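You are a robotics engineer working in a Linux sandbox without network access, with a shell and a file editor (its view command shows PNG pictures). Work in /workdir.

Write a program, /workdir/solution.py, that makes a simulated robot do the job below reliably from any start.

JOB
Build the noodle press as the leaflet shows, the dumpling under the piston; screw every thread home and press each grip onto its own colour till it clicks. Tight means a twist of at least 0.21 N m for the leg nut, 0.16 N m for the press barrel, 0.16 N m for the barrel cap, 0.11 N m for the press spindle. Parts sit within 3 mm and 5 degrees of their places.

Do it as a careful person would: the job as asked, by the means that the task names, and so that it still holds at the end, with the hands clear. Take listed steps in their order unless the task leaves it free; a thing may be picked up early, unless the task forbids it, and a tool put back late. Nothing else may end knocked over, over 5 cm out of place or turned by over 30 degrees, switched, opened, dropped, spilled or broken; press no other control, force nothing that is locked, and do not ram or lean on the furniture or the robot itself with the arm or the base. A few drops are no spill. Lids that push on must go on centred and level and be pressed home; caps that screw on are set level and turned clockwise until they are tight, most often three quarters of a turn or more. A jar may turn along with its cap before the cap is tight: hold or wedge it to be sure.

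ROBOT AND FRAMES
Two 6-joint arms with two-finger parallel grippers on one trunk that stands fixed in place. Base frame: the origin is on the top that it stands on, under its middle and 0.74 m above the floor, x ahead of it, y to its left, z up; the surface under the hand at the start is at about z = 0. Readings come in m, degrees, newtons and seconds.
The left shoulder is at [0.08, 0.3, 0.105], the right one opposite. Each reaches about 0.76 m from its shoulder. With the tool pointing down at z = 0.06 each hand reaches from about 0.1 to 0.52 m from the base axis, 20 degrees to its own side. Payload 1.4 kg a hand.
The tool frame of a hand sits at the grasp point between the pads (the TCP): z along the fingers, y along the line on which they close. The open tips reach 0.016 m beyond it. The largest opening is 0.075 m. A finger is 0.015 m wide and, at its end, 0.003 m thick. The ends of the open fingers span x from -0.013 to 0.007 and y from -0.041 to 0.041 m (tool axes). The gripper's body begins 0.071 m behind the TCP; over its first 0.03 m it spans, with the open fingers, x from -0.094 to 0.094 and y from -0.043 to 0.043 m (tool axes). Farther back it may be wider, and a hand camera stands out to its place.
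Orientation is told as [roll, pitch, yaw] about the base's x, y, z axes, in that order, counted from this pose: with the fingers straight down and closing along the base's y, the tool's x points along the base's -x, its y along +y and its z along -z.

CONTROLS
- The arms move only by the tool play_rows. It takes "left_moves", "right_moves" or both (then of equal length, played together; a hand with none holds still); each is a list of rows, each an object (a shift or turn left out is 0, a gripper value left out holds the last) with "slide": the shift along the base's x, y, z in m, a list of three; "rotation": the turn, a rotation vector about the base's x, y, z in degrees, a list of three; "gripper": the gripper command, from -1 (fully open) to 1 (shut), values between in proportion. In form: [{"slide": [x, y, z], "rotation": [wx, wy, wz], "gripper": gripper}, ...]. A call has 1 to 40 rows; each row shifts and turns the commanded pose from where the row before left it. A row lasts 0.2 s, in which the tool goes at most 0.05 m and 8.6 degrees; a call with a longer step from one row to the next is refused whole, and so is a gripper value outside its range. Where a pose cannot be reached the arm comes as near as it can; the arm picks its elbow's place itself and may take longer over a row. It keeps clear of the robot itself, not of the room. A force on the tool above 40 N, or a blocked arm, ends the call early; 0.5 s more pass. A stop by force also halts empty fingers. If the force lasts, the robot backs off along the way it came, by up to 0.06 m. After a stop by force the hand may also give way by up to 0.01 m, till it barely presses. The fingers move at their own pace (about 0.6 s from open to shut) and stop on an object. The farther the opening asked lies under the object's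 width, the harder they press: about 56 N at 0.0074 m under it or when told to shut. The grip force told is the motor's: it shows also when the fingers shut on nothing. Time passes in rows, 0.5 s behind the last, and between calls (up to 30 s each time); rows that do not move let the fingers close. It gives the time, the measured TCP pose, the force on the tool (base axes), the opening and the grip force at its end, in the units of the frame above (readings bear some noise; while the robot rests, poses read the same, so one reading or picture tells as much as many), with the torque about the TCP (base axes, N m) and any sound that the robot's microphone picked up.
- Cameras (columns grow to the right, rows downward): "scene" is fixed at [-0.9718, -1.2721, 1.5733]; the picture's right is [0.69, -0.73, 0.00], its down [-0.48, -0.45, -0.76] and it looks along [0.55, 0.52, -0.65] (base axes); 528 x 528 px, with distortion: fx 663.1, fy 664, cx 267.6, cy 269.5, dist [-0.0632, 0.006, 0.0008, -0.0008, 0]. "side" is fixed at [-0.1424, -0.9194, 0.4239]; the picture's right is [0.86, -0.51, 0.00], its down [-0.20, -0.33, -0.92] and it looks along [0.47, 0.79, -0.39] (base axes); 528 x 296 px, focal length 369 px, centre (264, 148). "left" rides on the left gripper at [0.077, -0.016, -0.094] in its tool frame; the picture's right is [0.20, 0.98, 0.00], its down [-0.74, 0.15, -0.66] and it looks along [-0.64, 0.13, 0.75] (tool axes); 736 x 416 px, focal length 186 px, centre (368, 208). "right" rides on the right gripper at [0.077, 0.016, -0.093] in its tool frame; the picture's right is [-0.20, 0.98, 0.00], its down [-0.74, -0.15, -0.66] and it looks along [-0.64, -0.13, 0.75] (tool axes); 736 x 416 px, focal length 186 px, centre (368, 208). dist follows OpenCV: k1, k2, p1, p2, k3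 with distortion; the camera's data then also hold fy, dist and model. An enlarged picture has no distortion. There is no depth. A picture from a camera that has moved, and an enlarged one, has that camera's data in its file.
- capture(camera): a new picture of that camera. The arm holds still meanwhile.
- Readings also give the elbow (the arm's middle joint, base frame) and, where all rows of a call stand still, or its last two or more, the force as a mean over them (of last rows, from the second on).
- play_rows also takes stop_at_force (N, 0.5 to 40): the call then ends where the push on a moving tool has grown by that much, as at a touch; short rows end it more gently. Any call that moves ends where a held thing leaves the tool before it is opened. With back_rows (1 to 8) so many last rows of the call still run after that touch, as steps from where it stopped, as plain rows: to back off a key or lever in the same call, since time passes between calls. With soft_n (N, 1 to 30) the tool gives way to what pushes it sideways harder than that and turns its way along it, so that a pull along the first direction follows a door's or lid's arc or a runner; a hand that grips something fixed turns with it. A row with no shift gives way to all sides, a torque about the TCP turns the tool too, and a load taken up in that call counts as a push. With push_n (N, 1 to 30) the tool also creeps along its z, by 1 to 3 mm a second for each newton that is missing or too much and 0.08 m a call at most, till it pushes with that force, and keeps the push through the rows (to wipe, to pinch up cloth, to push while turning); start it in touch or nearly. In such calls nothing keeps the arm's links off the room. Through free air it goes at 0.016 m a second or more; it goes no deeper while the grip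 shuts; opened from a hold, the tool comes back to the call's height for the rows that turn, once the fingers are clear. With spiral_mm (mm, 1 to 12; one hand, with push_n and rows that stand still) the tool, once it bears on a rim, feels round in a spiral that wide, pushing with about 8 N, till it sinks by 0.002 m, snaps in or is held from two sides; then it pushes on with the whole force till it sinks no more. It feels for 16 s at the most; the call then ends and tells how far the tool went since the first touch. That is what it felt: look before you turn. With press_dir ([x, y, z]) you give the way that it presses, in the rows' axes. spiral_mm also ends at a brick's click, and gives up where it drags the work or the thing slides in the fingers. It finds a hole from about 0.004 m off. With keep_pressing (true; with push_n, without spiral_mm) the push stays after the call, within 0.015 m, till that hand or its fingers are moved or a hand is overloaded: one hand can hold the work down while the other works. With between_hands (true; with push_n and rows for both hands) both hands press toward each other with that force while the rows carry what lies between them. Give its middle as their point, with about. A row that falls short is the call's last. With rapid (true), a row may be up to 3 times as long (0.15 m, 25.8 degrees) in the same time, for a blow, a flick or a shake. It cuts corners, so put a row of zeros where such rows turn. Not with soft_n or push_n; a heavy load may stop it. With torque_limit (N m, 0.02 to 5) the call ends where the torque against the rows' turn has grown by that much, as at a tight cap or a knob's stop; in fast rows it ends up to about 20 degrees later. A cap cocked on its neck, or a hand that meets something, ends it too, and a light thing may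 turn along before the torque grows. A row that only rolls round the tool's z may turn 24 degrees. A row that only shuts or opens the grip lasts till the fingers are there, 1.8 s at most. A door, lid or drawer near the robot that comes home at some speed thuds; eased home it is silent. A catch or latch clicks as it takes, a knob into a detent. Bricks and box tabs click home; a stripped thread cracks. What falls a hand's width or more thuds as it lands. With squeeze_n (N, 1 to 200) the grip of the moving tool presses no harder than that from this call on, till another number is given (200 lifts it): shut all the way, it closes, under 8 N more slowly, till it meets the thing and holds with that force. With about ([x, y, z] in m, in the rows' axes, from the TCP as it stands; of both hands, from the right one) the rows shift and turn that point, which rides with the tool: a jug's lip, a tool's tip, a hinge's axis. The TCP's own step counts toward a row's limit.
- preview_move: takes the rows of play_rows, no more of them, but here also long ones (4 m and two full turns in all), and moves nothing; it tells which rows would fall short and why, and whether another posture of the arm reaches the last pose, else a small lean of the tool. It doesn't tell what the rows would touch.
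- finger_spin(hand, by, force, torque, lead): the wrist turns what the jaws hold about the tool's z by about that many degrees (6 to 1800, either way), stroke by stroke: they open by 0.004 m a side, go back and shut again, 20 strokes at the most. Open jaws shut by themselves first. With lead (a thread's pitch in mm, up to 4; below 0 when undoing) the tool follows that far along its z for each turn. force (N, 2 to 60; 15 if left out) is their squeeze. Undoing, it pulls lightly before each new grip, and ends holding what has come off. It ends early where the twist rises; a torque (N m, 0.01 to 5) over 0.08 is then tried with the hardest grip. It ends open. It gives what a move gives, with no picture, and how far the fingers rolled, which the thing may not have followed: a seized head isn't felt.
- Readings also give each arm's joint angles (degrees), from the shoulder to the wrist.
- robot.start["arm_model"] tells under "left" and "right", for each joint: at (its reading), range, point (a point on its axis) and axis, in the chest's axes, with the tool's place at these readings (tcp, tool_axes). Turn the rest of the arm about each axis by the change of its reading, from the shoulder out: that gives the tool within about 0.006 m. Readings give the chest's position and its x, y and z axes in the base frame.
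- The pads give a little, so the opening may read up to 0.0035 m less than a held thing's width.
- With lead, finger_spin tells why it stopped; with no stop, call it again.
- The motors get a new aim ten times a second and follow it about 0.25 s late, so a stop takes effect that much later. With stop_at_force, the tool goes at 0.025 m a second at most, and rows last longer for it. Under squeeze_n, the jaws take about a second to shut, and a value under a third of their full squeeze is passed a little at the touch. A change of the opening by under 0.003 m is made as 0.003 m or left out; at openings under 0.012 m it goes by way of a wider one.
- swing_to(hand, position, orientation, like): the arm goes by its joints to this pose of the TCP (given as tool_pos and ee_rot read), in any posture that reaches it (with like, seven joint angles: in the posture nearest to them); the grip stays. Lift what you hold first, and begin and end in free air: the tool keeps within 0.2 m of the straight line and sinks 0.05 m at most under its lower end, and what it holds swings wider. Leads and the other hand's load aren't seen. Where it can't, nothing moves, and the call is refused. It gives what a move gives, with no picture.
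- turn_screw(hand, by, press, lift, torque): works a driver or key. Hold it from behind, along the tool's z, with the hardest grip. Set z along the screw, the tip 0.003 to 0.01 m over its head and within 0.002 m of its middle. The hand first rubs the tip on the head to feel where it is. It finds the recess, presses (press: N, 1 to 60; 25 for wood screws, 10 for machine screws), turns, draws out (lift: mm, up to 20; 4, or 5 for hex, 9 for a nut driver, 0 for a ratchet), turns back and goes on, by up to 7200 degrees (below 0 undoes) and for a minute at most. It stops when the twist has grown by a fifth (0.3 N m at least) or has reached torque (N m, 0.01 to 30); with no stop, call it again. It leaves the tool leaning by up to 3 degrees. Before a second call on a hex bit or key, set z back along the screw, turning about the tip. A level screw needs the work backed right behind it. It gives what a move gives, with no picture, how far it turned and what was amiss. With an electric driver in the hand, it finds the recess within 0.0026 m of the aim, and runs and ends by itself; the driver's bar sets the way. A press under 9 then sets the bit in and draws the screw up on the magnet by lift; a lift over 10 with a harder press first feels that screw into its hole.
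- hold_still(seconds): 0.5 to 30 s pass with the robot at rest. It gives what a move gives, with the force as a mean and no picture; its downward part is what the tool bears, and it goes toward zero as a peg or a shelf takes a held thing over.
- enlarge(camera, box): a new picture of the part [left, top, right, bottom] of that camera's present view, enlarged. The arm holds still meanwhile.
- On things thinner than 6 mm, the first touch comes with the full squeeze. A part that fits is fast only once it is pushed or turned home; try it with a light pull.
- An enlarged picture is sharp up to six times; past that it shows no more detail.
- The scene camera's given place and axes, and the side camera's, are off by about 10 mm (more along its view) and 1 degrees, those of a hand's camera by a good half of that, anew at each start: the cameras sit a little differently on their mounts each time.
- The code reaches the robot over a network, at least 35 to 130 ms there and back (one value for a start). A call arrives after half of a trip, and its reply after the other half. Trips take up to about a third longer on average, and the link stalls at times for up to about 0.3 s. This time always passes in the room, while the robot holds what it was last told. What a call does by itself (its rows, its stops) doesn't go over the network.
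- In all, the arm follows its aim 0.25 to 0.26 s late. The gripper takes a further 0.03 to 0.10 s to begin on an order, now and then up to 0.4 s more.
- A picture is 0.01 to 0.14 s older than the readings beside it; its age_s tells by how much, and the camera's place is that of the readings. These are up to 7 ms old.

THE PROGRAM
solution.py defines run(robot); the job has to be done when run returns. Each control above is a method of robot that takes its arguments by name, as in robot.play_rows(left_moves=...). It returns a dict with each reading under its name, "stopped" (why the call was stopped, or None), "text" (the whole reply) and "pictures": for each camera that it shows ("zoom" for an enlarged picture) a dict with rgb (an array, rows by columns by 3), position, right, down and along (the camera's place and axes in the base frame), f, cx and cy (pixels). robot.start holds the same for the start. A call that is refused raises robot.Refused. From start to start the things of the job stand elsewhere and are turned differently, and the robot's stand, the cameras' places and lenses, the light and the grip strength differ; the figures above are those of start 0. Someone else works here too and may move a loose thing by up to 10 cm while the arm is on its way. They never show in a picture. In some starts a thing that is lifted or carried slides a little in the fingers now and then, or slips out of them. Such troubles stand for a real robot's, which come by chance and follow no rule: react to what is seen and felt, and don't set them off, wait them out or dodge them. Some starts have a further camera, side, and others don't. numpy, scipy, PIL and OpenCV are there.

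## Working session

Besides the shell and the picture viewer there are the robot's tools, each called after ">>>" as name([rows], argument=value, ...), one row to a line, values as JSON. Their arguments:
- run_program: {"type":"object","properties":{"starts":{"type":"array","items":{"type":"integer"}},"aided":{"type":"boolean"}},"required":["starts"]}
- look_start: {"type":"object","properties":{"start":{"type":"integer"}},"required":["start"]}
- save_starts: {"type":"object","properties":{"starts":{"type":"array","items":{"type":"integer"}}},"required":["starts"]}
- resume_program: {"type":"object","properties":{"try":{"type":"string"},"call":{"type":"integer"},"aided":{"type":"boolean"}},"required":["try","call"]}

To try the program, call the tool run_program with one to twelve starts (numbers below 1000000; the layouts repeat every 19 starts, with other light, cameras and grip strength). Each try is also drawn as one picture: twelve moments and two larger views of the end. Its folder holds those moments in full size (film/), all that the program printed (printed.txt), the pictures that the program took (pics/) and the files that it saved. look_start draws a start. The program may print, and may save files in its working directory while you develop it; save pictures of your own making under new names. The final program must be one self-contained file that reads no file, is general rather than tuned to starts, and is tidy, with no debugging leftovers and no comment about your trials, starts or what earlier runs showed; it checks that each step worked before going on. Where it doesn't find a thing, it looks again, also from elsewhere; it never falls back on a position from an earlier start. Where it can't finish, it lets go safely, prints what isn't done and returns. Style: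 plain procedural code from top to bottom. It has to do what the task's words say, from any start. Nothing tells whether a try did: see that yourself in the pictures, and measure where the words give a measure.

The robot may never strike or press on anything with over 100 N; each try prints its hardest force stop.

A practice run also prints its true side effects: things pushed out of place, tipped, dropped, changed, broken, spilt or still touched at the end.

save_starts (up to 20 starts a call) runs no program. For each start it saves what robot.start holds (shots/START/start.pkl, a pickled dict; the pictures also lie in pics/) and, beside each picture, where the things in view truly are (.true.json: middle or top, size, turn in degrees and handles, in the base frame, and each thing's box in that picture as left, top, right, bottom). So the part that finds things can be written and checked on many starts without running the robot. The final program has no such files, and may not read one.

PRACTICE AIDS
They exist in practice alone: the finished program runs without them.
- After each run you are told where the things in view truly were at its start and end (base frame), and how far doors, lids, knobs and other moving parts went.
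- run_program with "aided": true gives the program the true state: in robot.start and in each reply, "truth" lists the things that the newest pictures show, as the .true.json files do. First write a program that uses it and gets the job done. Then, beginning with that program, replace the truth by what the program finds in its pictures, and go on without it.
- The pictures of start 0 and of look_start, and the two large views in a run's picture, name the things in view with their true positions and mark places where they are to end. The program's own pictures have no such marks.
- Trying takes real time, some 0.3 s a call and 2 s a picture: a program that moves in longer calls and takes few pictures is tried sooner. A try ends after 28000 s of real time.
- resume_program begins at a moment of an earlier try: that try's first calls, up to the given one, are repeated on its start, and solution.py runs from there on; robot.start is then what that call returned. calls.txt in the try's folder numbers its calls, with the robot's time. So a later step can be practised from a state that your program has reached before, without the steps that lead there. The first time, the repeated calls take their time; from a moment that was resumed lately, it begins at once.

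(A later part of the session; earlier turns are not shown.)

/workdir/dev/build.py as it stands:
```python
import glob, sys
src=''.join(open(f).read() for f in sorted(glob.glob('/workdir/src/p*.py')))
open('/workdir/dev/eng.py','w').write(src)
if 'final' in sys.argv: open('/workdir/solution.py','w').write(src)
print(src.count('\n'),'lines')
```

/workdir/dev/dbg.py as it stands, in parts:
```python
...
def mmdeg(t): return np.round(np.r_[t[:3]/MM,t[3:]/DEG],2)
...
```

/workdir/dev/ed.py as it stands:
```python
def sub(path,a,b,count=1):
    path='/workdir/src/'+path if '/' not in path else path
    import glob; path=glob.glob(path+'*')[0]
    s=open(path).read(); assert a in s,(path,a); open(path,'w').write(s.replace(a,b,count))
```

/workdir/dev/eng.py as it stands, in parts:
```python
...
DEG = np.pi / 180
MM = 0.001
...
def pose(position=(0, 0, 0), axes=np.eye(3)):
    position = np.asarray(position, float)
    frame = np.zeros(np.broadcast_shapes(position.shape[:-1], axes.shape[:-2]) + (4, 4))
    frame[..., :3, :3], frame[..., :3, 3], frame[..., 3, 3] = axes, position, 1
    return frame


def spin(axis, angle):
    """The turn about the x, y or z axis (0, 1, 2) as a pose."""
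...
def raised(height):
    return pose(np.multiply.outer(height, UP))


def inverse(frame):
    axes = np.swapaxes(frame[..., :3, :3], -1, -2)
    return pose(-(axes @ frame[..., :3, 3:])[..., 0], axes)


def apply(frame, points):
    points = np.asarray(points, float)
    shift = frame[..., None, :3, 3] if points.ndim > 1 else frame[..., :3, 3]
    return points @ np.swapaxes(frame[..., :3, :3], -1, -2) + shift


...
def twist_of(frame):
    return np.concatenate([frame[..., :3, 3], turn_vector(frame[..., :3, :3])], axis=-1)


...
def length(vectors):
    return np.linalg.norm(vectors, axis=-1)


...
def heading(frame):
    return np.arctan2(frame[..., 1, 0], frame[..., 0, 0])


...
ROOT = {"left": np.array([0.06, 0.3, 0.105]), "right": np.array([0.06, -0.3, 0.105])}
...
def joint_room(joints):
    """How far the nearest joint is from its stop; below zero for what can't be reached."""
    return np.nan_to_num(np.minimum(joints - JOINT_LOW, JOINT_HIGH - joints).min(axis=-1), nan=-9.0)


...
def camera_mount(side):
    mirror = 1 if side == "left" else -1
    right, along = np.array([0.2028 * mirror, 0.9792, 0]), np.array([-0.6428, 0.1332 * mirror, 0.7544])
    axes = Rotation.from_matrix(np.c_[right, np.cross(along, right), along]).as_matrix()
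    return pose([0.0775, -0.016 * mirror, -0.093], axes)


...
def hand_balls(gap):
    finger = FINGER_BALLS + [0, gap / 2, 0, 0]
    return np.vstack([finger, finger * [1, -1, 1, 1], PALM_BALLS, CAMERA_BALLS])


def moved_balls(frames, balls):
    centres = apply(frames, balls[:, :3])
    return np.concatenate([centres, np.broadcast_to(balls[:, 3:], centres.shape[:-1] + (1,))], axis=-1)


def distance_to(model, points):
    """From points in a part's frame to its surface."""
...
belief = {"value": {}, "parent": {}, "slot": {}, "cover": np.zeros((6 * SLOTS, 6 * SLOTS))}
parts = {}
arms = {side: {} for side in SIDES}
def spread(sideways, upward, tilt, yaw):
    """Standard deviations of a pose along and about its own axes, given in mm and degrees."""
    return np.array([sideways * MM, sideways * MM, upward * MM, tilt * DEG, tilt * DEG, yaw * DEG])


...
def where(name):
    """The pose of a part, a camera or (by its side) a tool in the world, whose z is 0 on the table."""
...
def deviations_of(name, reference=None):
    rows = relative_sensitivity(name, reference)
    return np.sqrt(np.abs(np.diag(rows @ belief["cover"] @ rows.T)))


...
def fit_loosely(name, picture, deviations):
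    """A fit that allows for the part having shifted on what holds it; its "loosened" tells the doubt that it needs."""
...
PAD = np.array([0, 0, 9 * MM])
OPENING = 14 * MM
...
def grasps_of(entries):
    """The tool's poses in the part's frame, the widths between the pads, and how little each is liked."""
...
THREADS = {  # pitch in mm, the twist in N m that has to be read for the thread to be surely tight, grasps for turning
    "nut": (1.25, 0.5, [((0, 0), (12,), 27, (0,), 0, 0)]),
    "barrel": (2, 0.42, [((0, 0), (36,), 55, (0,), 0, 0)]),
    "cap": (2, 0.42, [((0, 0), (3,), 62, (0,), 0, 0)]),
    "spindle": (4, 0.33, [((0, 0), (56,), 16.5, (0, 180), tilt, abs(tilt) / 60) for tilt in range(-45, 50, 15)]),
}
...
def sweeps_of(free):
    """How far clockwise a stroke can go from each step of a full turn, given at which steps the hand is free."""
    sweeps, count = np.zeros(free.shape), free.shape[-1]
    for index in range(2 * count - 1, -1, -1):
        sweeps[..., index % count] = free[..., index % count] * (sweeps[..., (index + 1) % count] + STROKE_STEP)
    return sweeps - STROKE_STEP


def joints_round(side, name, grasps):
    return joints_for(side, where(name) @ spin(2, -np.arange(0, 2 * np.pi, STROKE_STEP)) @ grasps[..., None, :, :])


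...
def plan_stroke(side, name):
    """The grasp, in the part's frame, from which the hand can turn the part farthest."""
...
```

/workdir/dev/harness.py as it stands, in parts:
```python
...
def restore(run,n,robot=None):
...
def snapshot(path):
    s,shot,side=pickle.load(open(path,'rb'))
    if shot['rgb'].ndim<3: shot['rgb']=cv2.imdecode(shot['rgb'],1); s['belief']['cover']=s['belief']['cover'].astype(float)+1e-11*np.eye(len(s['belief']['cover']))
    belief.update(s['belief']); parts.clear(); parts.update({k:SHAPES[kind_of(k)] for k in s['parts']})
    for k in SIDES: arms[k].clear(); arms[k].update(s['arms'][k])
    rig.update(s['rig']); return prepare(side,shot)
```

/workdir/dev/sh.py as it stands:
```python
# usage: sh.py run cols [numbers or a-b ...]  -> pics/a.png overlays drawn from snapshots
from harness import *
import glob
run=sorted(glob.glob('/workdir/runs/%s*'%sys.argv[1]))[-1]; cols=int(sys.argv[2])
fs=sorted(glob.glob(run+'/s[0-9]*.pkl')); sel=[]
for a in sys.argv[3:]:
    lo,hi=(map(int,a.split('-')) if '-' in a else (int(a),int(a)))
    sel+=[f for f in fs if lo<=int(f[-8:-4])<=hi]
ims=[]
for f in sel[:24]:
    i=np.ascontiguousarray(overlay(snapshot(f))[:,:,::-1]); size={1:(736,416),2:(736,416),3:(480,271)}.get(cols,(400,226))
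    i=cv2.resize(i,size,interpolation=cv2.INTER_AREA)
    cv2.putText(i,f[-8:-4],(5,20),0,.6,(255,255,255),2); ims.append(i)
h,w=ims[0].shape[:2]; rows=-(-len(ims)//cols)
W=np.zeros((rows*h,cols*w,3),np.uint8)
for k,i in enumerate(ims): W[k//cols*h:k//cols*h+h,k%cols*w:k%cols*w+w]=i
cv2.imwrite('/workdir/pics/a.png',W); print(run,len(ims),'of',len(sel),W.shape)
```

```bash
cd /workdir; f=$(ls -d runs/* | tail -1); echo $f; grep -v "wind\|height\|^==\|entered" $f/trace.txt | cut -c1-170 | head -120
```

```text
runs/060_start1
  gauge [-11.68  -1.77   0.1 ] median 0.9 missing: []
[99 t118] take leg 1 left cost 1.11 placing 0.40 tilt 23 [0.48  0.078 0.006]
   [113 t134] fit [-4.2 -0.2 30.4 -0.1  0.9] [-3.7  0.6 30.4  0.   1. ] F[ 2 -1 -1] T0.06 g13.4 [([0.289, 0.159], -120.0, 2, 0.043)]
   [123 t150] lowered [-0.  -0.1  0.1 -0.1  0. ] F[-2  2  8] T0.01 g13.4 [([0.291, 0.157], -120.0, 1, 0.014)]
   [124 t150] fit [-0.  -0.1  0.1 -0.1  0. ] [-0.2 -0.   0.4 -0.  -0. ] F[-2  2  8] T0.01 g13.4 [([0.291, 0.157], -120.0, 1, 0.014)]
[128 t155] DONE leg 1 [([0.29, 0.157], -120.0, 0, 0.014)]
[128 t155] take leg 2 left cost 1.21 placing 0.41 tilt 23 [0.463 0.034 0.006]
   [147 t175] fit [-1.2  0.3 33.9 -0.1  0.2] [-0.9  1.2 33.6  0.   1. ] F[ 1  0 -1] T0.01 g13.4 [([0.409, 0.228], -90.0, 1, 0.048)]
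   [153 t183] fit [ 2.   0.  20.9 -0.6 -0.6] [ 2.8  0.6 21.6 -0.6 -0.5] F[-4  1  6] T-0.03 g13.4 [([0.41, 0.228], -91.0, 2, 0.036)]
   [155 t185] fit [ 2.7  0.6 27.7 -0.6 -0.4] [ 2.5  0.7 26.3 -0.5 -0.1] F[ 0  0 -2] T0.01 g13.4 [([0.41, 0.228], -91.0, 2, 0.04)]
   [165 t201] lowered [ 0.8 -0.4  0.4 -0.8 -0.5] F[0 0 9] T0.09 g13.4 [([0.408, 0.228], -90.0, 2, 0.016)]
   [166 t201] fit [ 0.8 -0.4  0.4 -0.8 -0.5] [ 1.4  0.3  1.  -0.7 -0.5] F[0 0 9] T0.09 g13.4 [([0.408, 0.228], -90.0, 2, 0.016)]
   [168 t203] fit [ 1.   0.3 27.8 -0.5 -0. ] [ 0.9  0.3 26.6 -0.5  0.2] F[ 0  0 -3] T0.03 g13.4 [([0.408, 0.228], -90.0, 2, 0.041)]
   [174 t211] fit [ 4.8 -2.5 20.3 -0.1 -1. ] [ 5.6 -2.8 20.6 -0.  -0.9] F[ 1 -1  6] T0.01 g13.4 [([0.411, 0.224], -91.0, 3, 0.036)]
   [176 t213] fit [ 0.6 -1.9 27.   0.2  0.2] [ 0.4 -1.5 26.2  0.2  0.4] F[-1  0 -2] T0.01 g13.4 [([0.407, 0.225], -91.0, 1, 0.042)]
   [187 t230] lowered [ 2.5  0.  -0.8 -0.2 -0.6] F[-2  0 12] T0.23 g13.4 [([0.408, 0.227], -90.0, 2, 0.016)]
   [188 t230] fit [ 2.5  0.  -0.8 -0.2 -0.6] [ 3.   0.2  0.6 -0.2 -0.7] F[-2  0 12] T0.23 g13.4 [([0.408, 0.227], -90.0, 2, 0.016)]
   [190 t232] fit [ 2.6  0.6 26.2 -0.  -0.4] [ 2.   0.8 25.   0.1 -0.2] F[-1  0 -3] T0.01 g13.4 [([0.408, 0.228], -91.0, 1, 0.04)]
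   [201 t249] lowered [ 3.5  0.  -1.4 -0.7 -0.7] F[-2  1  3] T0.08 g13.4 [([0.408, 0.228], -91.0, 2, 0.015)]
   [202 t249] fit [ 3.5  0.  -1.4 -0.7 -0.7] [ 3.3  0.2 -0.9 -0.6 -0.7] F[-2  1  3] T0.08 g13.4 [([0.408, 0.228], -91.0, 2, 0.015)]
   [204 t251] fit [ 3.8 -0.2 27.9 -0.5 -0.4] [ 3.7  0.  27.3 -0.5 -0.2] F[-1  0 -4] T0.08 g13.4 [([0.409, 0.227], -91.0, 1, 0.043)]
   [210 t259] fit [ 3.2  1.7 19.3 -0.  -0.9] [ 3.6  2.4 20.2 -0.  -0.9] F[1 0 8] T-0.03 g13.4 [([0.409, 0.229], -90.0, 2, 0.036)]
   [212 t261] fit [ 0.7  2.9 27.2  0.4 -0.2] [ 0.5  3.  26.6  0.4 -0. ] F[-1  1 -4] T0.01 g13.4 [([0.406, 0.23], -90.0, 1, 0.042)]
   [218 t269] fit [ 0.3  0.8 19.   0.2 -0. ] [ 0.4  0.6 20.   0.3 -0.1] F[-1  0 10] T0.06 g13.4 [([0.406, 0.227], -93.0, 1, 0.036)]
   [220 t271] fit [ 0.2  0.4 26.6  0.4 -0.1] [-0.1  0.5 26.1  0.4 -0. ] F[-2  0 -3] T0.02 g13.4 [([0.405, 0.227], -93.0, 1, 0.042)]
   [226 t279] fit [ 1.8 -0.6 19.1 -0.  -0.3] [ 2.  -1.2 20.   0.  -0.4] F[-2  1  9] T0.04 g13.4 [([0.407, 0.226], -91.0, 1, 0.036)]
   [227 t281] NOT ENTERED [ 1.2 -0.8 27.3  0.1 -0.3] F[-1  0 -4] T0.01 g13.4
leg 2: it did not go in
[228 t283] set down leg 2
   [233 t291] lowered [-1.  -1.4 -0.9  0.1  0.2] F[0 0 0] T-0.02 g13.4 [([0.23, 0.555], -32.0, 0, 0.001)]
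[237 t295] take leg 2 left cost 1.01 placing 0.49 tilt 15 [ 0.22   0.556 -0.   ]
   [253 t313] fit [-0.2  0.9 35.2 -0.2 -0. ] [-0.1  1.  35.6 -0.3  0.2] F[-2  1 -2] T0.02 g13.4 [([0.409, 0.229], -90.0, 1, 0.05)]
   [263 t329] lowered [ 1.9  0.6 -0.3 -0.3 -0.4] F[ 0 -1  4] T-0.03 g13.4 [([0.41, 0.228], -90.0, 1, 0.014)]
   [264 t329] fit [ 1.9  0.6 -0.3 -0.3 -0.4] [ 1.6  0.1 -0.1 -0.2 -0.4] F[ 0 -1  4] T-0.03 g13.4 [([0.41, 0.228], -90.0, 1, 0.014)]
   [266 t331] fit [ 1.5  0.2 29.  -0.1 -0.3] [ 1.2  0.1 28.3 -0.2 -0.1] F[ 0  0 -4] T0.01 g13.4 [([0.41, 0.228], -90.0, 1, 0.042)]
   [275 t346] lowered [ 1.7  0.7 -0.3  0.1  0. ] F[1 0 1] T0.01 g13.3 [([0.41, 0.228], -89.0, 1, 0.014)]
   [276 t346] fit [ 1.7  0.7 -0.3  0.1  0. ] [ 1.5  0.5  0.1  0.2 -0. ] F[1 0 1] T0.01 g13.3 [([0.41, 0.228], -89.0, 1, 0.014)]
   [278 t348] fit [ 1.   0.1 28.4  0.2 -0. ] [ 0.9  0.4 27.8  0.2  0.1] F[-1  0 -2] T-0.02 g13.3 [([0.41, 0.228], -89.0, 1, 0.042)]
   [287 t362] lowered [ 1.5 -0.2 -0.4 -0.4 -0. ] F[ 2 -1  4] T0.00 g13.3 [([0.41, 0.228], -88.0, 1, 0.014)]
   [288 t362] fit [ 1.5 -0.2 -0.4 -0.4 -0. ] [ 1.3 -0.1 -0.2 -0.4  0. ] F[ 2 -1  4] T0.00 g13.3 [([0.41, 0.228], -88.0, 1, 0.014)]
[292 t368] DONE leg 2 [([0.41, 0.227], -89.0, 0, 0.014)]
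[292 t368] take leg 3 left cost 1.67 placing 0.55 tilt 23 [ 0.453 -0.02   0.007]
   [313 t390] fit [ 1.   2.  32.8  0.1 -0.1] [ 0.1  1.7 32.8  0.  -0.5] F[-2  0 -3] T0.04 g13.4 [([0.288, 0.297], -60.0, 1, 0.047)]
   [323 t405] lowered [ 0.1 -0.2 -0.3 -0.2  0.2] F[-1 -1  3] T0.05 g13.4 [([0.289, 0.296], -60.0, 1, 0.014)]
   [324 t405] fit [ 0.1 -0.2 -0.3 -0.2  0.2] [-0.4 -0.2 -0.1 -0.3 -0. ] F[-1 -1  3] T0.05 g13.4 [([0.289, 0.296], -60.0, 1, 0.014)]
[328 t411] DONE leg 3 [([0.289, 0.296], -60.0, 0, 0.014)]
[328 t411] take plate left cost 0.97 placing 0.37 tilt 8 [ 0.382  0.467 -0.   ]
   [344 t430] fit [ 1.9  0.  38.7 -0.2 -0.4] [ 1.4 -1.1 38.5 -0.4 -0.3] F[ 1  0 -1] T-0.01 g62.2 []
   [353 t442] lowered [ 0.5 -0.4  8.1 -0.5 -0.3] F[-2  0 11] T-0.04 g62.2 []
   [354 t442] fit [ 0.5 -0.4  8.1 -0.5 -0.3] [ 1.   0.1  8.6 -0.3 -0.4] F[-2  0 11] T-0.04 g62.2 []
plate: it does not sit in its place
[357 t446] take plate left cost 1.26 placing 0.75 tilt 23 [0.318 0.227 0.095]
   [371 t460] fit [-0.1  1.6 37.8  0.4  0.2] [-0.1  1.3 37.8  0.4  0.2] F[ 3 -1 -1] T-0.01 g62.8 []
   [377 t466] fit [ 2.7  0.1 24.3 -0.6 -1.1] [ 2.3  0.3 24.8  0.3 -0.5] F[-2 -1 10] T0.10 g62.6 []
   [379 t468] fit [ 1.3  1.  32.2  0.4 -0.5] [ 1.5  1.  32.   0.4 -0.4] F[-2  0 -4] T0.02 g62.6 []
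   [390 t483] lowered [ 0.9 -1.1 -0.3 -0.2  0. ] F[1 0 4] T0.07 g62.6 []
   [391 t483] fit [ 0.9 -1.1 -0.3 -0.2  0. ] [ 0.9 -0.8 -0.6 -0.1  0. ] F[1 0 4] T0.07 g62.6 []
[394 t487] DONE plate []
[396 t487] take die left cost 0.73 placing 0.69 tilt 8 [ 0.141  0.096 -0.   ]
   [418 t508] fit [ 0.5 -1.1 19.2 -0.   0.1] [ 0.8 -1.6 19.4 -0.1  0.1] F[0 1 0] T-0.03 g52.6 [([0.331, 0.226], 69.0, 0, 0.114)]
   [424 t516] lowered [-1.4  0.6  0.8  0.  -0.2] F[3 0 8] T-0.04 g52.6 [([0.328, 0.226], 68.0, 0, 0.095)]
   [425 t516] fit [-1.4  0.6  0.8  0.  -0.2] [-0.8 -0.1  1.2  0.  -0.2] F[3 0 8] T-0.04 g52.6 [([0.328, 0.226], 68.0, 0, 0.095)]
[428 t520] DONE die [([0.328, 0.227], 68.0, 0, 0.094)]
[428 t520] take barrel left cost 1.42 placing 0.55 tilt 23 [ 0.311  0.707 -0.   ]
   [446 t543] fit [-0.5 -2.5 20.8 -0.2  0.7] [ 1.4 -0.5 20.2 -0.4  1.1] F[ 2 -2 -1] T0.03 g54.6 [([0.33, 0.226], 172.0, 1, 0.114)]
   [451 t548] fit [ 0.3  1.8  5.4  0.7 -0.3] [ 0.3  1.1  5.4  0.5 -0. ] F[ 2 -2  6] T0.05 g54.6 [([0.329, 0.228], 172.0, 0, 0.1)]
   [470] stopped in row 12 (left hand): the torque grew by the amount asked; the commanded pose is now the measured one
[483 t619] DONE barrel [([0.33, 0.227], 172.0, 0, 0.094)]
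[483 t619] take dumpling left cost 1.40 placing 1.06 tilt 23 [0.471 0.176 0.001]
   [502 t640] fit [-1.4  0.1 87.3  0.3  0.5] [-1.4  0.2 87.   0.2  0.6] F[ 3 -1  2] T0.06 g37.0 [([0.33, 0.227], -101.0, 1, 0.183)]
   [512 t653] lowered [ 2.2 -1.  -1.3  0.   0.1] F[2 0 1] T-0.02 g37.0 [([0.331, 0.224], -102.0, 1, 0.149)]
   [513 t653] fit [ 2.2 -1.  52.7  0.   0.1] [ 2.  -1.4 52.5 -0.2  0.2] F[2 0 1] T-0.02 g37.0 [([0.331, 0.224], -102.0, 1, 0.149)]
   [522 t665] looked from elsewhere dumpling 0.98 [([0.331, 0.228], -92.0, 0, 0.097)]
[522 t665] DONE dumpling [([0.331, 0.228], -92.0, 0, 0.097)]
[522 t665] take piston left cost 1.50 placing 0.70 tilt 30 [ 0.24 -0.17  0.  ]
   [540 t688] fit [-2.3  2.  51.3  0.1  0.6] [-1.9  1.9 51.   0.1  0.8] F[2 0 1] T-0.06 g14.6 [([0.327, 0.227], 22.0, 1, 0.184)]
   [553 t707] lowered [ 0.2 -0.6 -1.3  0.  -0.4] F[2 0 1] T0.01 g14.6 [([0.329, 0.226], 22.0, 0, 0.133)]
piston: it does not show in the hand
[560 t715] set down piston
   [565 t724] lowered [ 0.2 -0.5  0.   0.   0.1] F[-2 -2 12] T-0.07 g14.6 [([0.23, 0.519], 103.0, 0, 0.0)]
[568 t728] take piston left cost 1.11 placing 0.90 tilt 23 [0.221 0.521 0.   ]
   [585 t746] fit [-2.9  1.6 49.6  0.3 -0.1] [-2.5  1.2 49.5  0.5  0. ] F[1 0 0] T0.04 g14.5 [([0.327, 0.225], 37.0, 0, 0.183)]
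   [598 t764] lowered [-0.9 -0.2 -1.3  0.1 -0.4] F[2 0 2] T0.00 g14.5 [([0.328, 0.226], 36.0, 0, 0.134)]
   [599 t764] fit [-0.9 -0.2  0.7  0.1 -0.4] [-0.7 -0.1  0.7  0.1 -0.3] F[2 0 2] T0.00 g14.5 [([0.328, 0.226], 36.0, 0, 0.134)]
[602 t767] DONE piston [([0.329, 0.226], 36.0, 0, 0.133)]
[605 t769] take cap left cost 1.37 placing 1.11 tilt 23 [ 0.091  0.002 -0.   ]
   [626 t791] fit [ 1.7 -1.1 21.3 -0.2 -0.2] [ 1.1 -1.3 21.  -0.2 -0.3] F[ 1 -1  0] T0.01 g31.0 [([0.33, 0.228], -165.0, 1, 0.183)]
   [630 t795] fit [ 0.5  0.4  8.9 -0.4  0.2] [ 0.8 -0.   9.2 -0.5  0.3] F[-1  0  8] T-0.08 g31.0 [([0.328, 0.227], -165.0, 1, 0.171)]
   [656] stopped in row 10 (left hand): the torque grew by the amount asked; the commanded pose is now the measured one
[666 t880] DONE cap [([0.33, 0.227], -165.0, 0, 0.162)]
[674 t881] take spindle left cost 3.54 placing 2.09 tilt 45 [ 0.442 -0.082  0.006]
   [688 t909] fit [-2.9 -3.  38.4 -0.4  0.2] [-3.5 -2.8 39.  -0.2  0.1] F[ 0  0 -1] T-0.03 g15.5 [([0.33, 0.223], 36.0, 0, 0.202)]
   [692 t913] fit [ 1.5  1.3 25.3 -0.  -0.6] [-1.3  0.2 25.9  0.  -0.5] F[-1 -4  7] T0.01 g15.5 [([0.33, 0.228], 37.0, 0, 0.188)]
True
down [693 t914] [-1.1  0.1 25.8 -0.1 -0.5] F[-1 -4  7] T0.08 g15.5 [([0.33, 0.228], 37.0, 0, 0.188)]
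   [694 t914] fit [-1.1  0.1 25.8 -0.1 -0.5] [-1.4  0.  26.  -0.1 -0.5] F[-1 -4  7] T0.08 g15.5 [([0.33, 0.228], 37.0, 0, 0.188)]
turn [695 t917] [ 0.1 -0.6 25.9 -0.2 -0.6] F[-3 -2  2] T0.02 g15.5 [([0.331, 0.228], 19.0, 0, 0.188)]
turn [696 t919] [-0.7 -1.3 25.5 -0.4 -0.9] F[ 0 -2  3] T0.07 g15.5 [([0.33, 0.227], -1.0, 0, 0.188)]
turn [697 t921] [-1.3 -1.6 24.9 -0.2 -1.1] F[-2  0  1] T0.05 g15.5 [([0.33, 0.227], -21.0, 0, 0.187)]
turn [698 t923] [-1.4 -2.6 24.8 -0.5 -1.2] F[-3  1  1] T0.06 g15.5 [([0.33, 0.227], -40.0, 0, 0.187)]
   [699 t923] fit [-1.4 -2.6 24.8 -0.5 -1.2] [ 0.1 -1.  24.  -0.8 -1.3] F[-3  1  1] T0.06 g15.5 [([0.33, 0.227], -40.0, 0, 0.187)]
free [701 t926] [ 0.1 -1.  24.  -0.8 -1.3] F[-1  0 -1] T0.02 g26.5 [([0.33, 0.227], -40.0, 0, 0.187)]
Traceback (most recent call last):
  File "/workdir/dev/harness.py", line 58, in run
    try: work(robot)
         ~~~~^^^^^^^
  File "solution.py", line 21, in work
    eng.screw_home(side,name,holder,seat); withdraw(side); rig['done'].append(name); checkpoint('spindle')
    ~~~~~~~~~~~~~~^^^^^^^^^^^^^^^^^^^^^^^
  File "/workdir/dev/eng.py", line 2050, in screw_home
    raise Trouble("it did not come tight")
eng.Trouble: it did not come tight
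```

```bash
cd /workdir; ls runs/060*/ck_*; cat > /tmp/t.py <<'E'
import sys; sys.path.insert(0,'/workdir/dev')
from harness import *
restore('060',707); side='left'; name='spindle'
print(where(name)[:3,3],heading(where(name))/DEG,arms[side]['joints']/DEG)
grasps,widths,dislikes=grasps_of(THREADS[name][2])
balls=moved_balls(grasps,hand_balls(widths[0]+4*MM))
rooms=(distance_to(parts[name],balls[...,:3].reshape(-1,3)).reshape(len(grasps),-1)-balls[...,3]).min(axis=1)
b=sweeps_of(joint_room(joints_round(side,name,grasps))>4*DEG)
np.set_printoptions(linewidth=200)
print('tilts',np.arange(-30,70,7.5))
print((rooms.reshape(7,2,14)[:,0]/MM).round(0))
print((b[:,0].reshape(7,2,14)/DEG).round(0).astype(int).reshape(14,14))
print((b.max(axis=1).reshape(7,2,14)[:,0]/DEG).round(0).astype(int))
print(plan_stroke(side,name))
E
python /tmp/t.py; tail -12 runs/060*/matches.txt | cut -c1-150; python dev/sh.py 060 2 147 166 692 699 702-707
```

```text
runs/060_start1/ck_128.pkl
runs/060_start1/ck_292.pkl
runs/060_start1/ck_328.pkl
runs/060_start1/ck_394.pkl
runs/060_start1/ck_428.pkl
runs/060_start1/ck_483.pkl
runs/060_start1/ck_522.pkl
runs/060_start1/ck_602.pkl
runs/060_start1/ck_666.pkl
runs/060_start1/ck_687.pkl
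runs/060_start1/ck_692.pkl
runs/060_start1/ck_707.pkl
runs/060_start1/ck_99.pkl
[0.318 0.227 0.188] -84.05365398087523 [-12.521  -9.771  -4.302  -8.358 -17.724 -71.249]
tilts [-30.  -22.5 -15.   -7.5   0.    7.5  15.   22.5  30.   37.5  45.   52.5  60.   67.5]
[[-5. -3. -2. -2. -2. -2. -2. -1. -1. -1. -2. -2. -2. -3.]
 [-4. -2.  0.  0.  0.  0.  0. -0. -0. -1. -1. -1. -0. -2.]
 [ 0.  1.  1.  1.  2.  1.  1.  1.  1.  1.  1.  1.  1.  1.]
 [ 2.  2.  2.  2.  2.  2.  2.  2.  2.  2.  2.  2.  2.  2.]
 [ 0.  1.  1.  1.  2.  1.  1.  1.  1.  1.  1.  1.  1.  1.]
 [-4. -2.  0.  0.  0.  0.  0. -0. -0. -1. -1. -1. -0. -2.]
 [-5. -3. -2. -2. -2. -2. -2. -1. -1. -1. -2. -2. -2. -3.]]
[[-5 -5 -5 -5 -5 -5 -5 -5 -5 -5 -5 -5 -5 -5]
 [35 45 50 60 70 -5 -5 -5 -5 -5 -5 -5 -5 -5]
 [-5 -5 -5 -5 -5 -5 -5 -5 -5 -5 -5 -5 -5 -5]
 [20 30 35 45 60 75 -5 -5 -5 -5 -5 -5 -5 -5]
 [-5 -5 -5 -5 -5 -5 -5 -5 -5 -5 -5 -5 -5 -5]
 [ 0  0 -5 -5 -5 -5 -5 -5 -5 -5 -5 -5 -5 -5]
 [-5 -5 -5 -5 -5 -5 -5 -5 -5 -5 -5 -5 -5 -5]
 [-5 -5 -5 -5 -5 -5 -5 -5 -5 -5 -5 -5 -5 -5]
 [-5 -5 -5 -5 -5 -5 -5  0  0  0  0 -5 -5 -5]
 [-5 -5 -5 -5 -5 -5 -5 -5 -5 -5 -5 -5 -5 -5]
 [-5 -5 -5 50 45 40 35 30 25 15 10  5  0 -5]
 [-5 -5 -5 -5 -5 -5 -5 -5 -5 -5 -5 -5 -5 -5]
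 [-5 60 55 50 45 40 35 25 20 15 10  5  0 -5]
 [-5 -5 -5 -5 -5 -5 -5 -5 -5 -5 -5 -5 -5 -5]]
[[ 55  60  60  65  70  80  85  90  95  95 100 100 105 100]
 [ 40  45  45  50  65  75  80  90 100 105 110 110 110 110]
 [ 20  15  10  -5  -5  -5  15  70  90 100 105 110 105 110]
 [ -5  -5  -5  -5  -5  -5  -5  30  80  95 105 110 110 110]
 [ 20  15   5  -5  -5  -5  10  70  85 100 105 105 110 105]
 [ 40  40  50  55  65  75  85  95 100 105 105 105 105 105]
 [ 55  60  65  70  75  80  85  85  90  95 100 100 100 100]]
{'grasp': array([[ 1.   , -0.   , -0.   ,  0.   ],
       [-0.   , -1.   ,  0.   , -0.   ],
       [-0.   ,  0.   , -1.   ,  0.065],
       [ 0.   ,  0.   ,  0.   ,  1.   ]]), 'width': np.float64(0.0165), 'sweep': np.float64(-0.08726646259971647), 'worth': np.float64(-0.08726646259971647)}
[658] barrel 0.70 cap 0.52 plate 0.96 leg 2 0.85 leg 1 0.97 nut 2 0.85 green grip 0.87 leaflet 1.00 rack 0.79
[677] spindle 0.84 nut 1 0.90 leaflet 1.00 rack 0.76
[678] spindle 0.68 nut 1 0.86 rack 0.68
[680] spindle 0.78 nut 1 0.95 rack 0.56
[683] spindle 0.81 nut 1 0.92 rack 0.55
[685] spindle 0.74 rack 0.69 leaflet 1.00
[688] cap 0.80 spindle 0.81 plate 0.90 leg 3 0.93 leg 2 0.78 leaflet 1.00
[692] cap 0.80 spindle 0.77 plate 0.91 leg 3 0.88 leg 2 0.88 leaflet 1.00
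[694] cap 0.86 spindle 0.80 plate 0.88 leg 3 0.89 leg 2 0.87 leaflet 1.00
[699] cap 0.79 spindle 0.63 plate 0.94 nut 1 0.87 leaflet 0.99 rack 0.76
[702] cap 0.78 spindle 0.75 nut 1 0.98 leaflet 1.00 rack 0.85
[707] cap 0.84 spindle 0.72 plate 0.94 leg 1 0.91 nut 2 0.96 green grip 0.82 nut 3 0.97 nut 1 0.90 leaflet 1.00 rack 0.69
/workdir/runs/060_start1 6 of 6 (1248, 1472, 3)
```

View /workdir/pics/a.png

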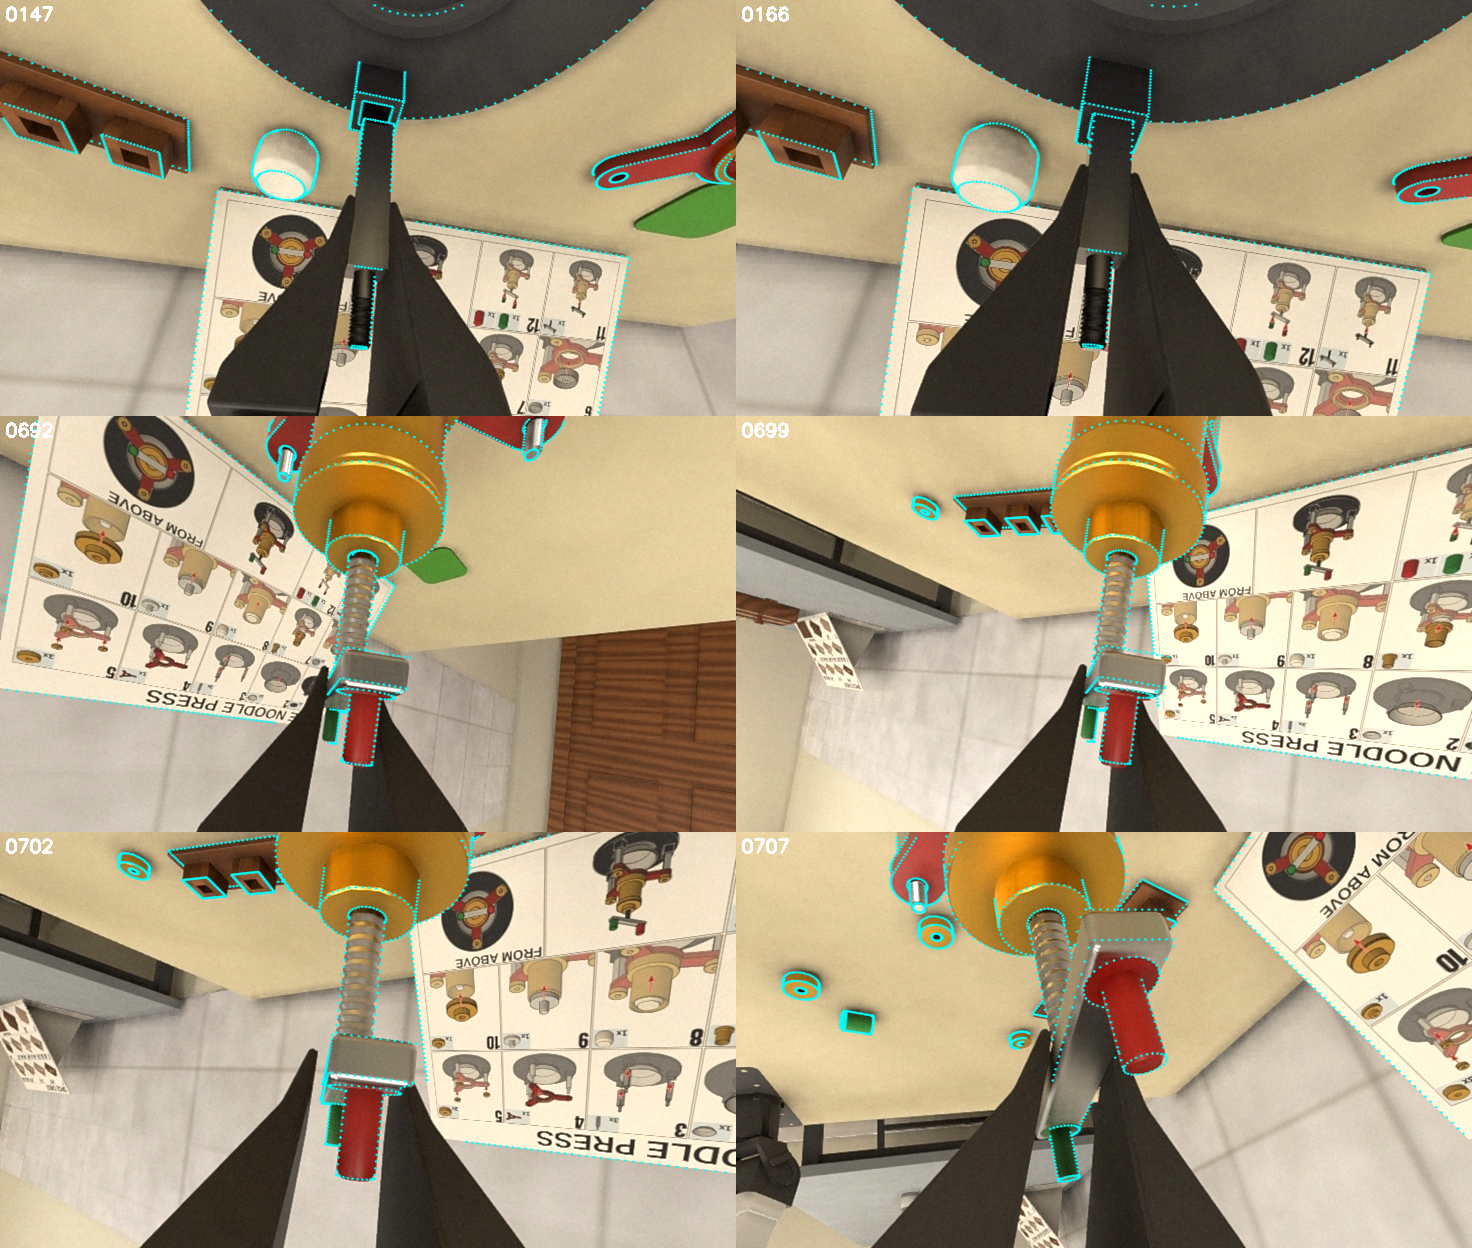

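```bash
cd /workdir; cat > /tmp/t.py <<'E'
import sys; sys.path.insert(0,'/workdir/dev')
from harness import *
restore('060',707); side='left'; name='spindle'; np.set_printoptions(linewidth=200)
for x in (0,14,18,22,-18):
    grasps,widths,dislikes=grasps_of([((x,0),(55,),17,(0,),t,0) for t in (0,15,25,35,45)])
    balls=moved_balls(grasps,hand_balls(.019))
    rooms=(distance_to(parts[name],balls[...,:3].reshape(-1,3)).reshape(len(grasps),-1)-balls[...,3]).min(axis=1)
    print(x); print((rooms.reshape(5,14)/MM).round(1))
E
python /tmp/t.py
```

```text
0
[[ 1.7  1.7  1.7  1.7  1.7  1.7  1.7  1.7  1.7  1.7  1.7  1.7  1.7  1.7]
 [-0.5 -0.1  0.1 -0.1  0.5 -0.   0.   0.2  0.  -0.   0.1 -0.1  0.   0.2]
 [-3.8 -2.  -1.   0.3  0.5  0.1 -0.4 -0.3 -0.3 -0.5 -0.5 -0.4 -0.2 -2.5]
 [-6.7 -3.5 -1.4 -1.4 -1.2 -1.4 -1.5 -1.6 -1.9 -1.6 -1.5 -1.6 -1.9 -3.6]
 [-6.5 -3.9 -2.  -1.7 -1.5 -1.9 -1.7 -1.8 -1.3 -0.9 -1.3 -1.8 -2.3 -3.6]]
14
[[ 1.7  1.7  1.7  1.7  1.7  1.7  1.7  1.7  1.7  1.7  1.7  1.7  1.7  1.7]
 [-0.5 -0.1  0.1 -0.1 -0.2 -0.   0.   0.2  0.  -0.   0.1 -0.1  0.   0.2]
 [-1.8 -1.6 -2.9 -3.2 -1.7  0.1 -0.4 -0.3 -0.3 -0.5 -0.1 -0.1 -0.2 -0.8]
 [-3.  -5.1 -4.5 -4.8 -1.5 -0.6 -0.6 -0.4 -0.1  0.  -0.2 -0.8 -0.3 -1.9]
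 [-5.4 -2.5 -4.3 -4.4 -1.3  0.1 -0.3 -0.5 -0.2 -0.3 -0.1 -0.2 -0.4 -1.9]]
18
[[ 1.7  1.7  1.7  1.7  1.7  1.7  1.7  1.7  1.7  1.7  1.7  1.7  1.7  1.7]
 [-0.5 -0.1  0.1 -0.2  0.3 -0.   0.   0.2  0.  -0.   0.1 -0.1  0.   0.2]
 [-1.6 -2.3 -2.8 -4.1 -1.6 -0.1 -0.4 -0.3 -0.3 -0.5 -0.1 -0.1 -0.2 -1.2]
 [-5.  -5.4 -4.8 -4.  -3.  -1.9 -0.6 -0.4 -0.1  0.  -0.2 -0.8 -0.3 -0.9]
 [-2.7 -4.9 -4.6 -4.2 -3.9 -1.7 -0.3 -0.5 -0.2 -0.3 -0.1 -0.2 -0.4 -1.2]]
22
[[ 1.7  1.7  1.7  1.7  1.7  1.7  1.7  1.7  1.7  1.7  1.7  1.7  1.7 -0.2]
 [-0.  -0.1  0.1 -0.1 -0.2 -0.   0.   0.2  0.  -0.   0.1 -0.1  0.   0.2]
 [-2.4 -2.7 -3.9 -3.  -1.7 -2.3 -1.9 -0.3 -0.3 -0.5 -0.1 -0.1 -0.2 -0.8]
 [-5.4 -4.6 -5.1 -4.  -3.2 -2.5 -3.8 -1.  -0.1  0.  -0.2 -0.8 -0.3 -0.9]
 [-5.5 -3.8 -5.3 -3.7 -2.1 -3.  -2.2 -0.5 -0.2 -0.3 -0.1 -0.2 -0.4 -0.9]]
-18
[[ 1.7  1.7  1.7  1.7  1.7  1.7  1.7  1.7  1.7  1.7  1.7  1.7  1.7  1.7]
 [-0.5 -0.1  0.1 -0.1  0.5 -0.   0.   0.2  0.  -0.   0.1 -0.1  0.   0.2]
 [-0.6 -0.3 -0.4  0.3  0.6  0.1 -0.4 -0.3 -0.3 -0.5 -0.5 -2.5 -1.4 -0.7]
 [-2.5 -0.6 -0.6 -0.5 -0.4 -0.6 -0.6 -0.4 -0.1 -0.4 -2.1 -3.1 -3.7 -3.3]
 [-3.3 -0.8 -0.5 -0.3  0.5  0.1 -0.3 -0.5 -0.2 -0.3 -2.8 -4.6 -5.1 -4.6]]
```

```bash
cd /workdir; PYTHONPATH=dev python - <<'E'
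from ed import sub
sub('p9','''[((0, 0), (56,), 16.5, (0, 180), tilt, abs(tilt) / 60) for tilt in range(-45, 50, 15)]),''','''[((x, 0), (55.5,), 16.5, (0, 180), tilt, abs(tilt) / 45 + abs(x) / 40)
                          for x in (0, -17, 17) for tilt in (-42, -32, -22, -12, 0, 12, 22, 32, 42)]),''')
sub('p9','''        balls = moved_balls(grasps, hand_balls(widths[0] + 4 * MM))
        rooms = distance_to(parts[name], balls[..., :3].reshape(-1, 3)).reshape(len(grasps), -1) - balls[..., 3]
        dislikes = dislikes + 9 * (rooms.min(axis=1) < 0.5 * MM)
''','''        balls = moved_balls(grasps, np.vstack([hand_balls(widths[0] + more) for more in (5 * MM, OPENING)]))
        rooms = distance_to(parts[name], balls[..., :3].reshape(-1, 3)).reshape(len(grasps), -1) - balls[..., 3]
        dislikes = dislikes + 9 * (rooms.min(axis=1) < 0.4 * MM)
''')
E
python dev/build.py; cat > /tmp/t.py <<'E'
import sys,time; sys.path.insert(0,'/workdir/dev')
from harness import *
restore('060',707); side='left'; name='spindle'; np.set_printoptions(linewidth=200)
V=belief['value']['spindle'].copy(); B=belief['value']['base'].copy()
for x in (-.04,0,.1):
  for dz in (0,-.024):
    belief['value']['base']=pose([x,0,0])@B; out=[]; t=time.time()
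    for yaw in range(0,180,15):
        belief['value']['spindle']=raised(dz)@V@spin(2,-yaw*DEG); p=plan_stroke(side,name); G=p['grasp']
        out.append('%3.0f(%3.0f,%3.0f,%3.0f)'%(p['sweep']/DEG,apply(G,PAD)[0]/MM,np.arcsin(G[2,1])/DEG,np.arcsin(G[2,0])/DEG))
    print('%.2f'%length((where('base')[:3,3]-ROOT[side])[:2]),dz,' '.join(out),'%.1fs'%((time.time()-t)/12))
E
python /tmp/t.py
```

```text
2249 lines
0.23 0  55( 17,-42,  6)  90(-17,-32,-19)  95(-17,-22,-28) 105(-17,-22,-47) 105(-17,  0,-45)  95(  0, 12,-51) 100(-17, 22,-34)  85(  0, 22,-28)  90(-17, 32,-19)  85(-17, 32,-13)  70(-17, 32,-13)  60( 17, 32, -0) 0.3s
0.23 -0.024  80(-17,-22, -7) 100(-17,-32,-19) 115(-17,-22,-34) 115(-17,-12,-44) 105(  0,  0,-38) 105(  0, 12,-37) 110(-17, 22,-28) 100(-17, 22,-21)  85(  0, 22,-21)  75(  0, 22,-14)  70(  0, 22, -7)  55(  0, 22, -7) 0.3s
0.27 0  70( 17,-42, -0) 105(-17,-32,-25) 110(-17,-22,-34) 115(-17,-12,-51) 120(-17, 12,-51) 115(-17, 22,-41) 100(  0, 22,-34)  90(  0, 22,-28)  90(-17, 32,-19)  70(  0, 22,-14)  70( 17, 42, -0)  55( 17, 32, -0) 0.3s
0.27 -0.024  80(  0,-22, -7) 105(  0,-22,-21) 120(  0,-22,-41) 115(  0,-12,-51) 120(  0, 12,-51) 125(-17, 22,-34) 110(  0, 22,-28) 100(  0, 22,-21)  95(  0, 22,-14)  80(  0, 22,-14)  70(  0, 22, -7)  60(  0, 22, -0) 0.3s
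0.37 0  90(-17,-42,-11) 115(-17,-32,-31) 125(  0,-22,-53) 125(  0,  0,-60) 115(  0, 12,-51) 110(  0, 22,-41) 100(  0, 22,-34)  90(  0, 22,-28)  90(-17, 32,-19)  80(-17, 32,-13)  70( 17, 42, -0)  45(  0, 22, -7) 0.3s
0.37 -0.024  90(  0,-22,-14) 125(-17,-22,-34) 120(  0,-12,-37) 125(  0,  0,-45) 130(  0, 22,-47) 120(  0, 22,-34) 110(  0, 22,-28) 100(  0, 22,-21)  90(  0, 22,-14)  75(  0, 22,-14)  65(  0, 22, -7)  55(  0, 22, -0) 0.3s
```

```bash
cd /workdir; cat > /tmp/t.py <<'E'
import sys; sys.path.insert(0,'/workdir/dev')
from harness import *
np.set_printoptions(linewidth=200,suppress=True)
for n in (113,147,168,204,253,313):
    pic=snapshot('/workdir/runs/060_start1/s%04d.pkl'%n)
    print(n,'drift',mmdeg(twist_of(belief['value']['left drift'])).round(2),'offs',(belief['value']['left offsets']/DEG).round(2),'sag',(belief['value']['left sag']/DEG).round(2),'cam',mmdeg(twist_of(inverse(camera_mount('left'))@belief['value']['left camera'])).round(1))
    print('   base',mmdeg(twist_of(where('base'))).round(1),'leaflet',mmdeg(twist_of(where('leaflet'))).round(1),'dev',mmdeg(deviations_of('left','base')))
    for name in ('base','leaflet','plate','rack'):
        r=fit_loosely(name,pic,spread(4,4,1.5,1.5))
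        if r:
            R=where(name)[:3,:3]; rows,root,found,cov=r['update']; sd=np.sqrt(np.diag(root@cov@root.T))
            print('     ',name,'%.2f'%r['match'],(R@r['change'][:3]/MM).round(1),(R@r['change'][3:]/DEG).round(2),'sd',mmdeg(sd).round(1))
E
python /tmp/t.py
```

```text
113 drift [-0.36  0.77  0.18 -0.08  0.11 -0.15] offs [-0.04  0.35  0.16  0.26  0.2   0.25] sag [ 0.    0.05  0.01  0.27  0.18 -0.  ] cam [ 1.3 -0.3  9.3  0.3  0.3  0.5]
   base [317.3 225.9   0.2  -0.    0.2  30.4] leaflet [539.5 323.5   1.2  -0.2  -0.1  -1. ] dev [0.27 0.31 0.66 0.09 0.09 0.28]
      base 0.63 [ 0.1  0.  -0.1] [-0.12 -0.02 -0.04] sd [0.1 0.1 0.1 0.1 0.1 0.1]
      leaflet 1.00 [ 0.2 -0.   0.4] [ 0.05  0.   -0.02] sd [3.7 4.  1.6 0.6 1.5 1.4]
      rack 0.73 [ 1.  -1.1 -0.9] [0.22 0.03 0.49] sd [2.7 1.6 1.4 0.5 1.2 1. ]
147 drift [ 0.02  0.39  0.11 -0.09  0.21  0.  ] offs [-0.05  0.28  0.22  0.17  0.22  0.4 ] sag [ 0.    0.05  0.03  0.32  0.24 -0.  ] cam [ 1.6 -0.2  9.5  0.3  0.1  0.7]
   base [317.7 225.8   0.3  -0.1   0.1  30.4] leaflet [539.6 323.7   1.8  -0.3  -0.   -1.2] dev [0.28 0.26 0.63 0.09 0.09 0.24]
      base 0.92 [-2.1 -1.   2. ] [ 0.54 -1.02  0.86] sd [0.3 0.3 0.4 0.3 0.2 0.3]
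      leaflet 0.99 [ 0.9 -0.  -0.1] [-0.11 -0.79 -0.13] sd [1.7 1.8 1.1 0.5 0.1 0.8]
      plate 0.96 [ 1.1  2.  -1.6] [0.02 0.55 0.41] sd [0.9 0.8 0.7 0.4 0.6 0.6]
      rack 0.69 [ 0.1  1.6 -0.1] [ 0.5  -0.27  0.43] sd [1.2 0.7 0.7 0.4 0.5 0.6]
168 drift [ 0.2   0.44  0.21 -0.04  0.27 -0.18] offs [-0.06  0.34 -0.17  0.28  0.2   0.44] sag [ 0.    0.04  0.08  0.34  0.32 -0.  ] cam [ 1.6 -0.5  9.8  0.3  0.1  0.7]
   base [317.9 225.5   1.1  -0.1   0.1  30.4] leaflet [540.7 323.5   1.6  -0.3  -0.4  -1.3] dev [0.38 0.31 0.7  0.23 0.15 0.26]
      base 0.89 [-2.  -1.   1.4] [ 0.54 -0.92  0.73] sd [0.3 0.3 0.4 0.2 0.2 0.3]
      leaflet 1.00 [ 0.5 -0.   0.3] [-0.07 -0.44 -0.07] sd [1.8 2.  1.1 0.5 0.1 0.9]
      plate 0.98 [ 0.2  0.7 -0.4] [-0.04  0.53  0.53] sd [1.1 1.  0.9 0.5 0.6 0.7]
      rack 0.66 [ 0.4  1.2 -0.1] [ 0.78 -0.1   0.78] sd [1.2 0.7 0.7 0.5 0.4 0.6]
204 drift [ 0.19  0.27  0.1  -0.02  0.22 -0.1 ] offs [-0.08  0.37 -0.6   0.41  0.19  0.48] sag [ 0.    0.04  0.14  0.34  0.39 -0.  ] cam [ 1.6 -0.6 10.1  0.4  0.1  0.8]
   base [318.  225.5   1.3  -0.2   0.1  30.3] leaflet [541.3 323.3   1.6  -0.3  -0.5  -1.4] dev [0.3  0.26 0.62 0.15 0.11 0.24]
      base 0.87 [-0.5  0.   0.6] [-0.07 -0.14 -0.12] sd [0.5 0.4 0.4 0.3 0.3 0.4]
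      leaflet 0.99 [ 0.1 -0.2  0.3] [-0.06 -0.23 -0.07] sd [1.8 2.  1.1 0.5 0.1 0.9]
      plate 1.00 [ 0.4  1.  -0.7] [0.21 0.41 0.8 ] sd [1.2 1.3 1.1 0.5 0.7 0.8]
      rack 0.67 [-0.7  1.4  0.6] [0.55 0.05 0.57] sd [1.1 0.8 0.6 0.4 0.4 0.6]
253 drift [-0.11  0.05 -0.34  0.09  0.04 -0.02] offs [-0.1   0.39 -0.62  0.41  0.24  0.4 ] sag [0.   0.04 0.12 0.34 0.48 0.  ] cam [ 1.5 -0.8 10.5  0.4  0.1  0.8]
   base [318.3 226.    1.4  -0.1  -0.   30.2] leaflet [542.6 321.6   1.5   0.   -0.8  -1.1] dev [0.31 0.25 0.54 0.12 0.11 0.21]
      base 0.96 [-0.7 -0.5  0.7] [ 0.43 -0.68  0.34] sd [0.3 0.3 0.4 0.4 0.3 0.4]
      leaflet 1.00 [-0.1  0.7  0. ] [-0.14 -0.14 -0.2 ] sd [1.1 1.3 0.9 0.4 0.2 0.6]
      plate 0.98 [ 1.5  2.  -1.9] [-0.2   0.57  0.11] sd [0.9 0.7 0.8 0.5 0.6 0.6]
      rack 0.71 [ 0.3  0.6 -0.3] [ 0.55 -0.55  0.44] sd [1.1 0.7 0.8 0.5 0.5 0.5]
313 drift [ 0.57 -0.03 -0.3   0.14 -0.04  0.05] offs [-0.1   0.38 -0.66  0.42  0.24  0.43] sag [0.   0.04 0.13 0.31 0.47 0.  ] cam [ 1.6 -0.8 10.6  0.4  0.1  0.8]
   base [318.3 226.1   1.5  -0.2  -0.   30.2] leaflet [540.2 325.1   0.8  -0.2  -0.5  -0.8] dev [0.29 0.26 0.52 0.09 0.09 0.19]
      base 0.66 [-0.  -0.1  0.1] [-0.01  0.15  0.12] sd [0.3 0.1 0.3 0.1 0.1 0.1]
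      leaflet 1.00 [ 2.2 -1.3  2.3] [-0.07  0.31 -0.64] sd [3.4 3.4 1.5 0.5 1.4 1. ]
      plate 0.88 [ 1.8  2.7 -1.5] [ 0.04 -0.51 -0.39] sd [1.4 1.2 0.9 0.3 0.4 0.3]
```

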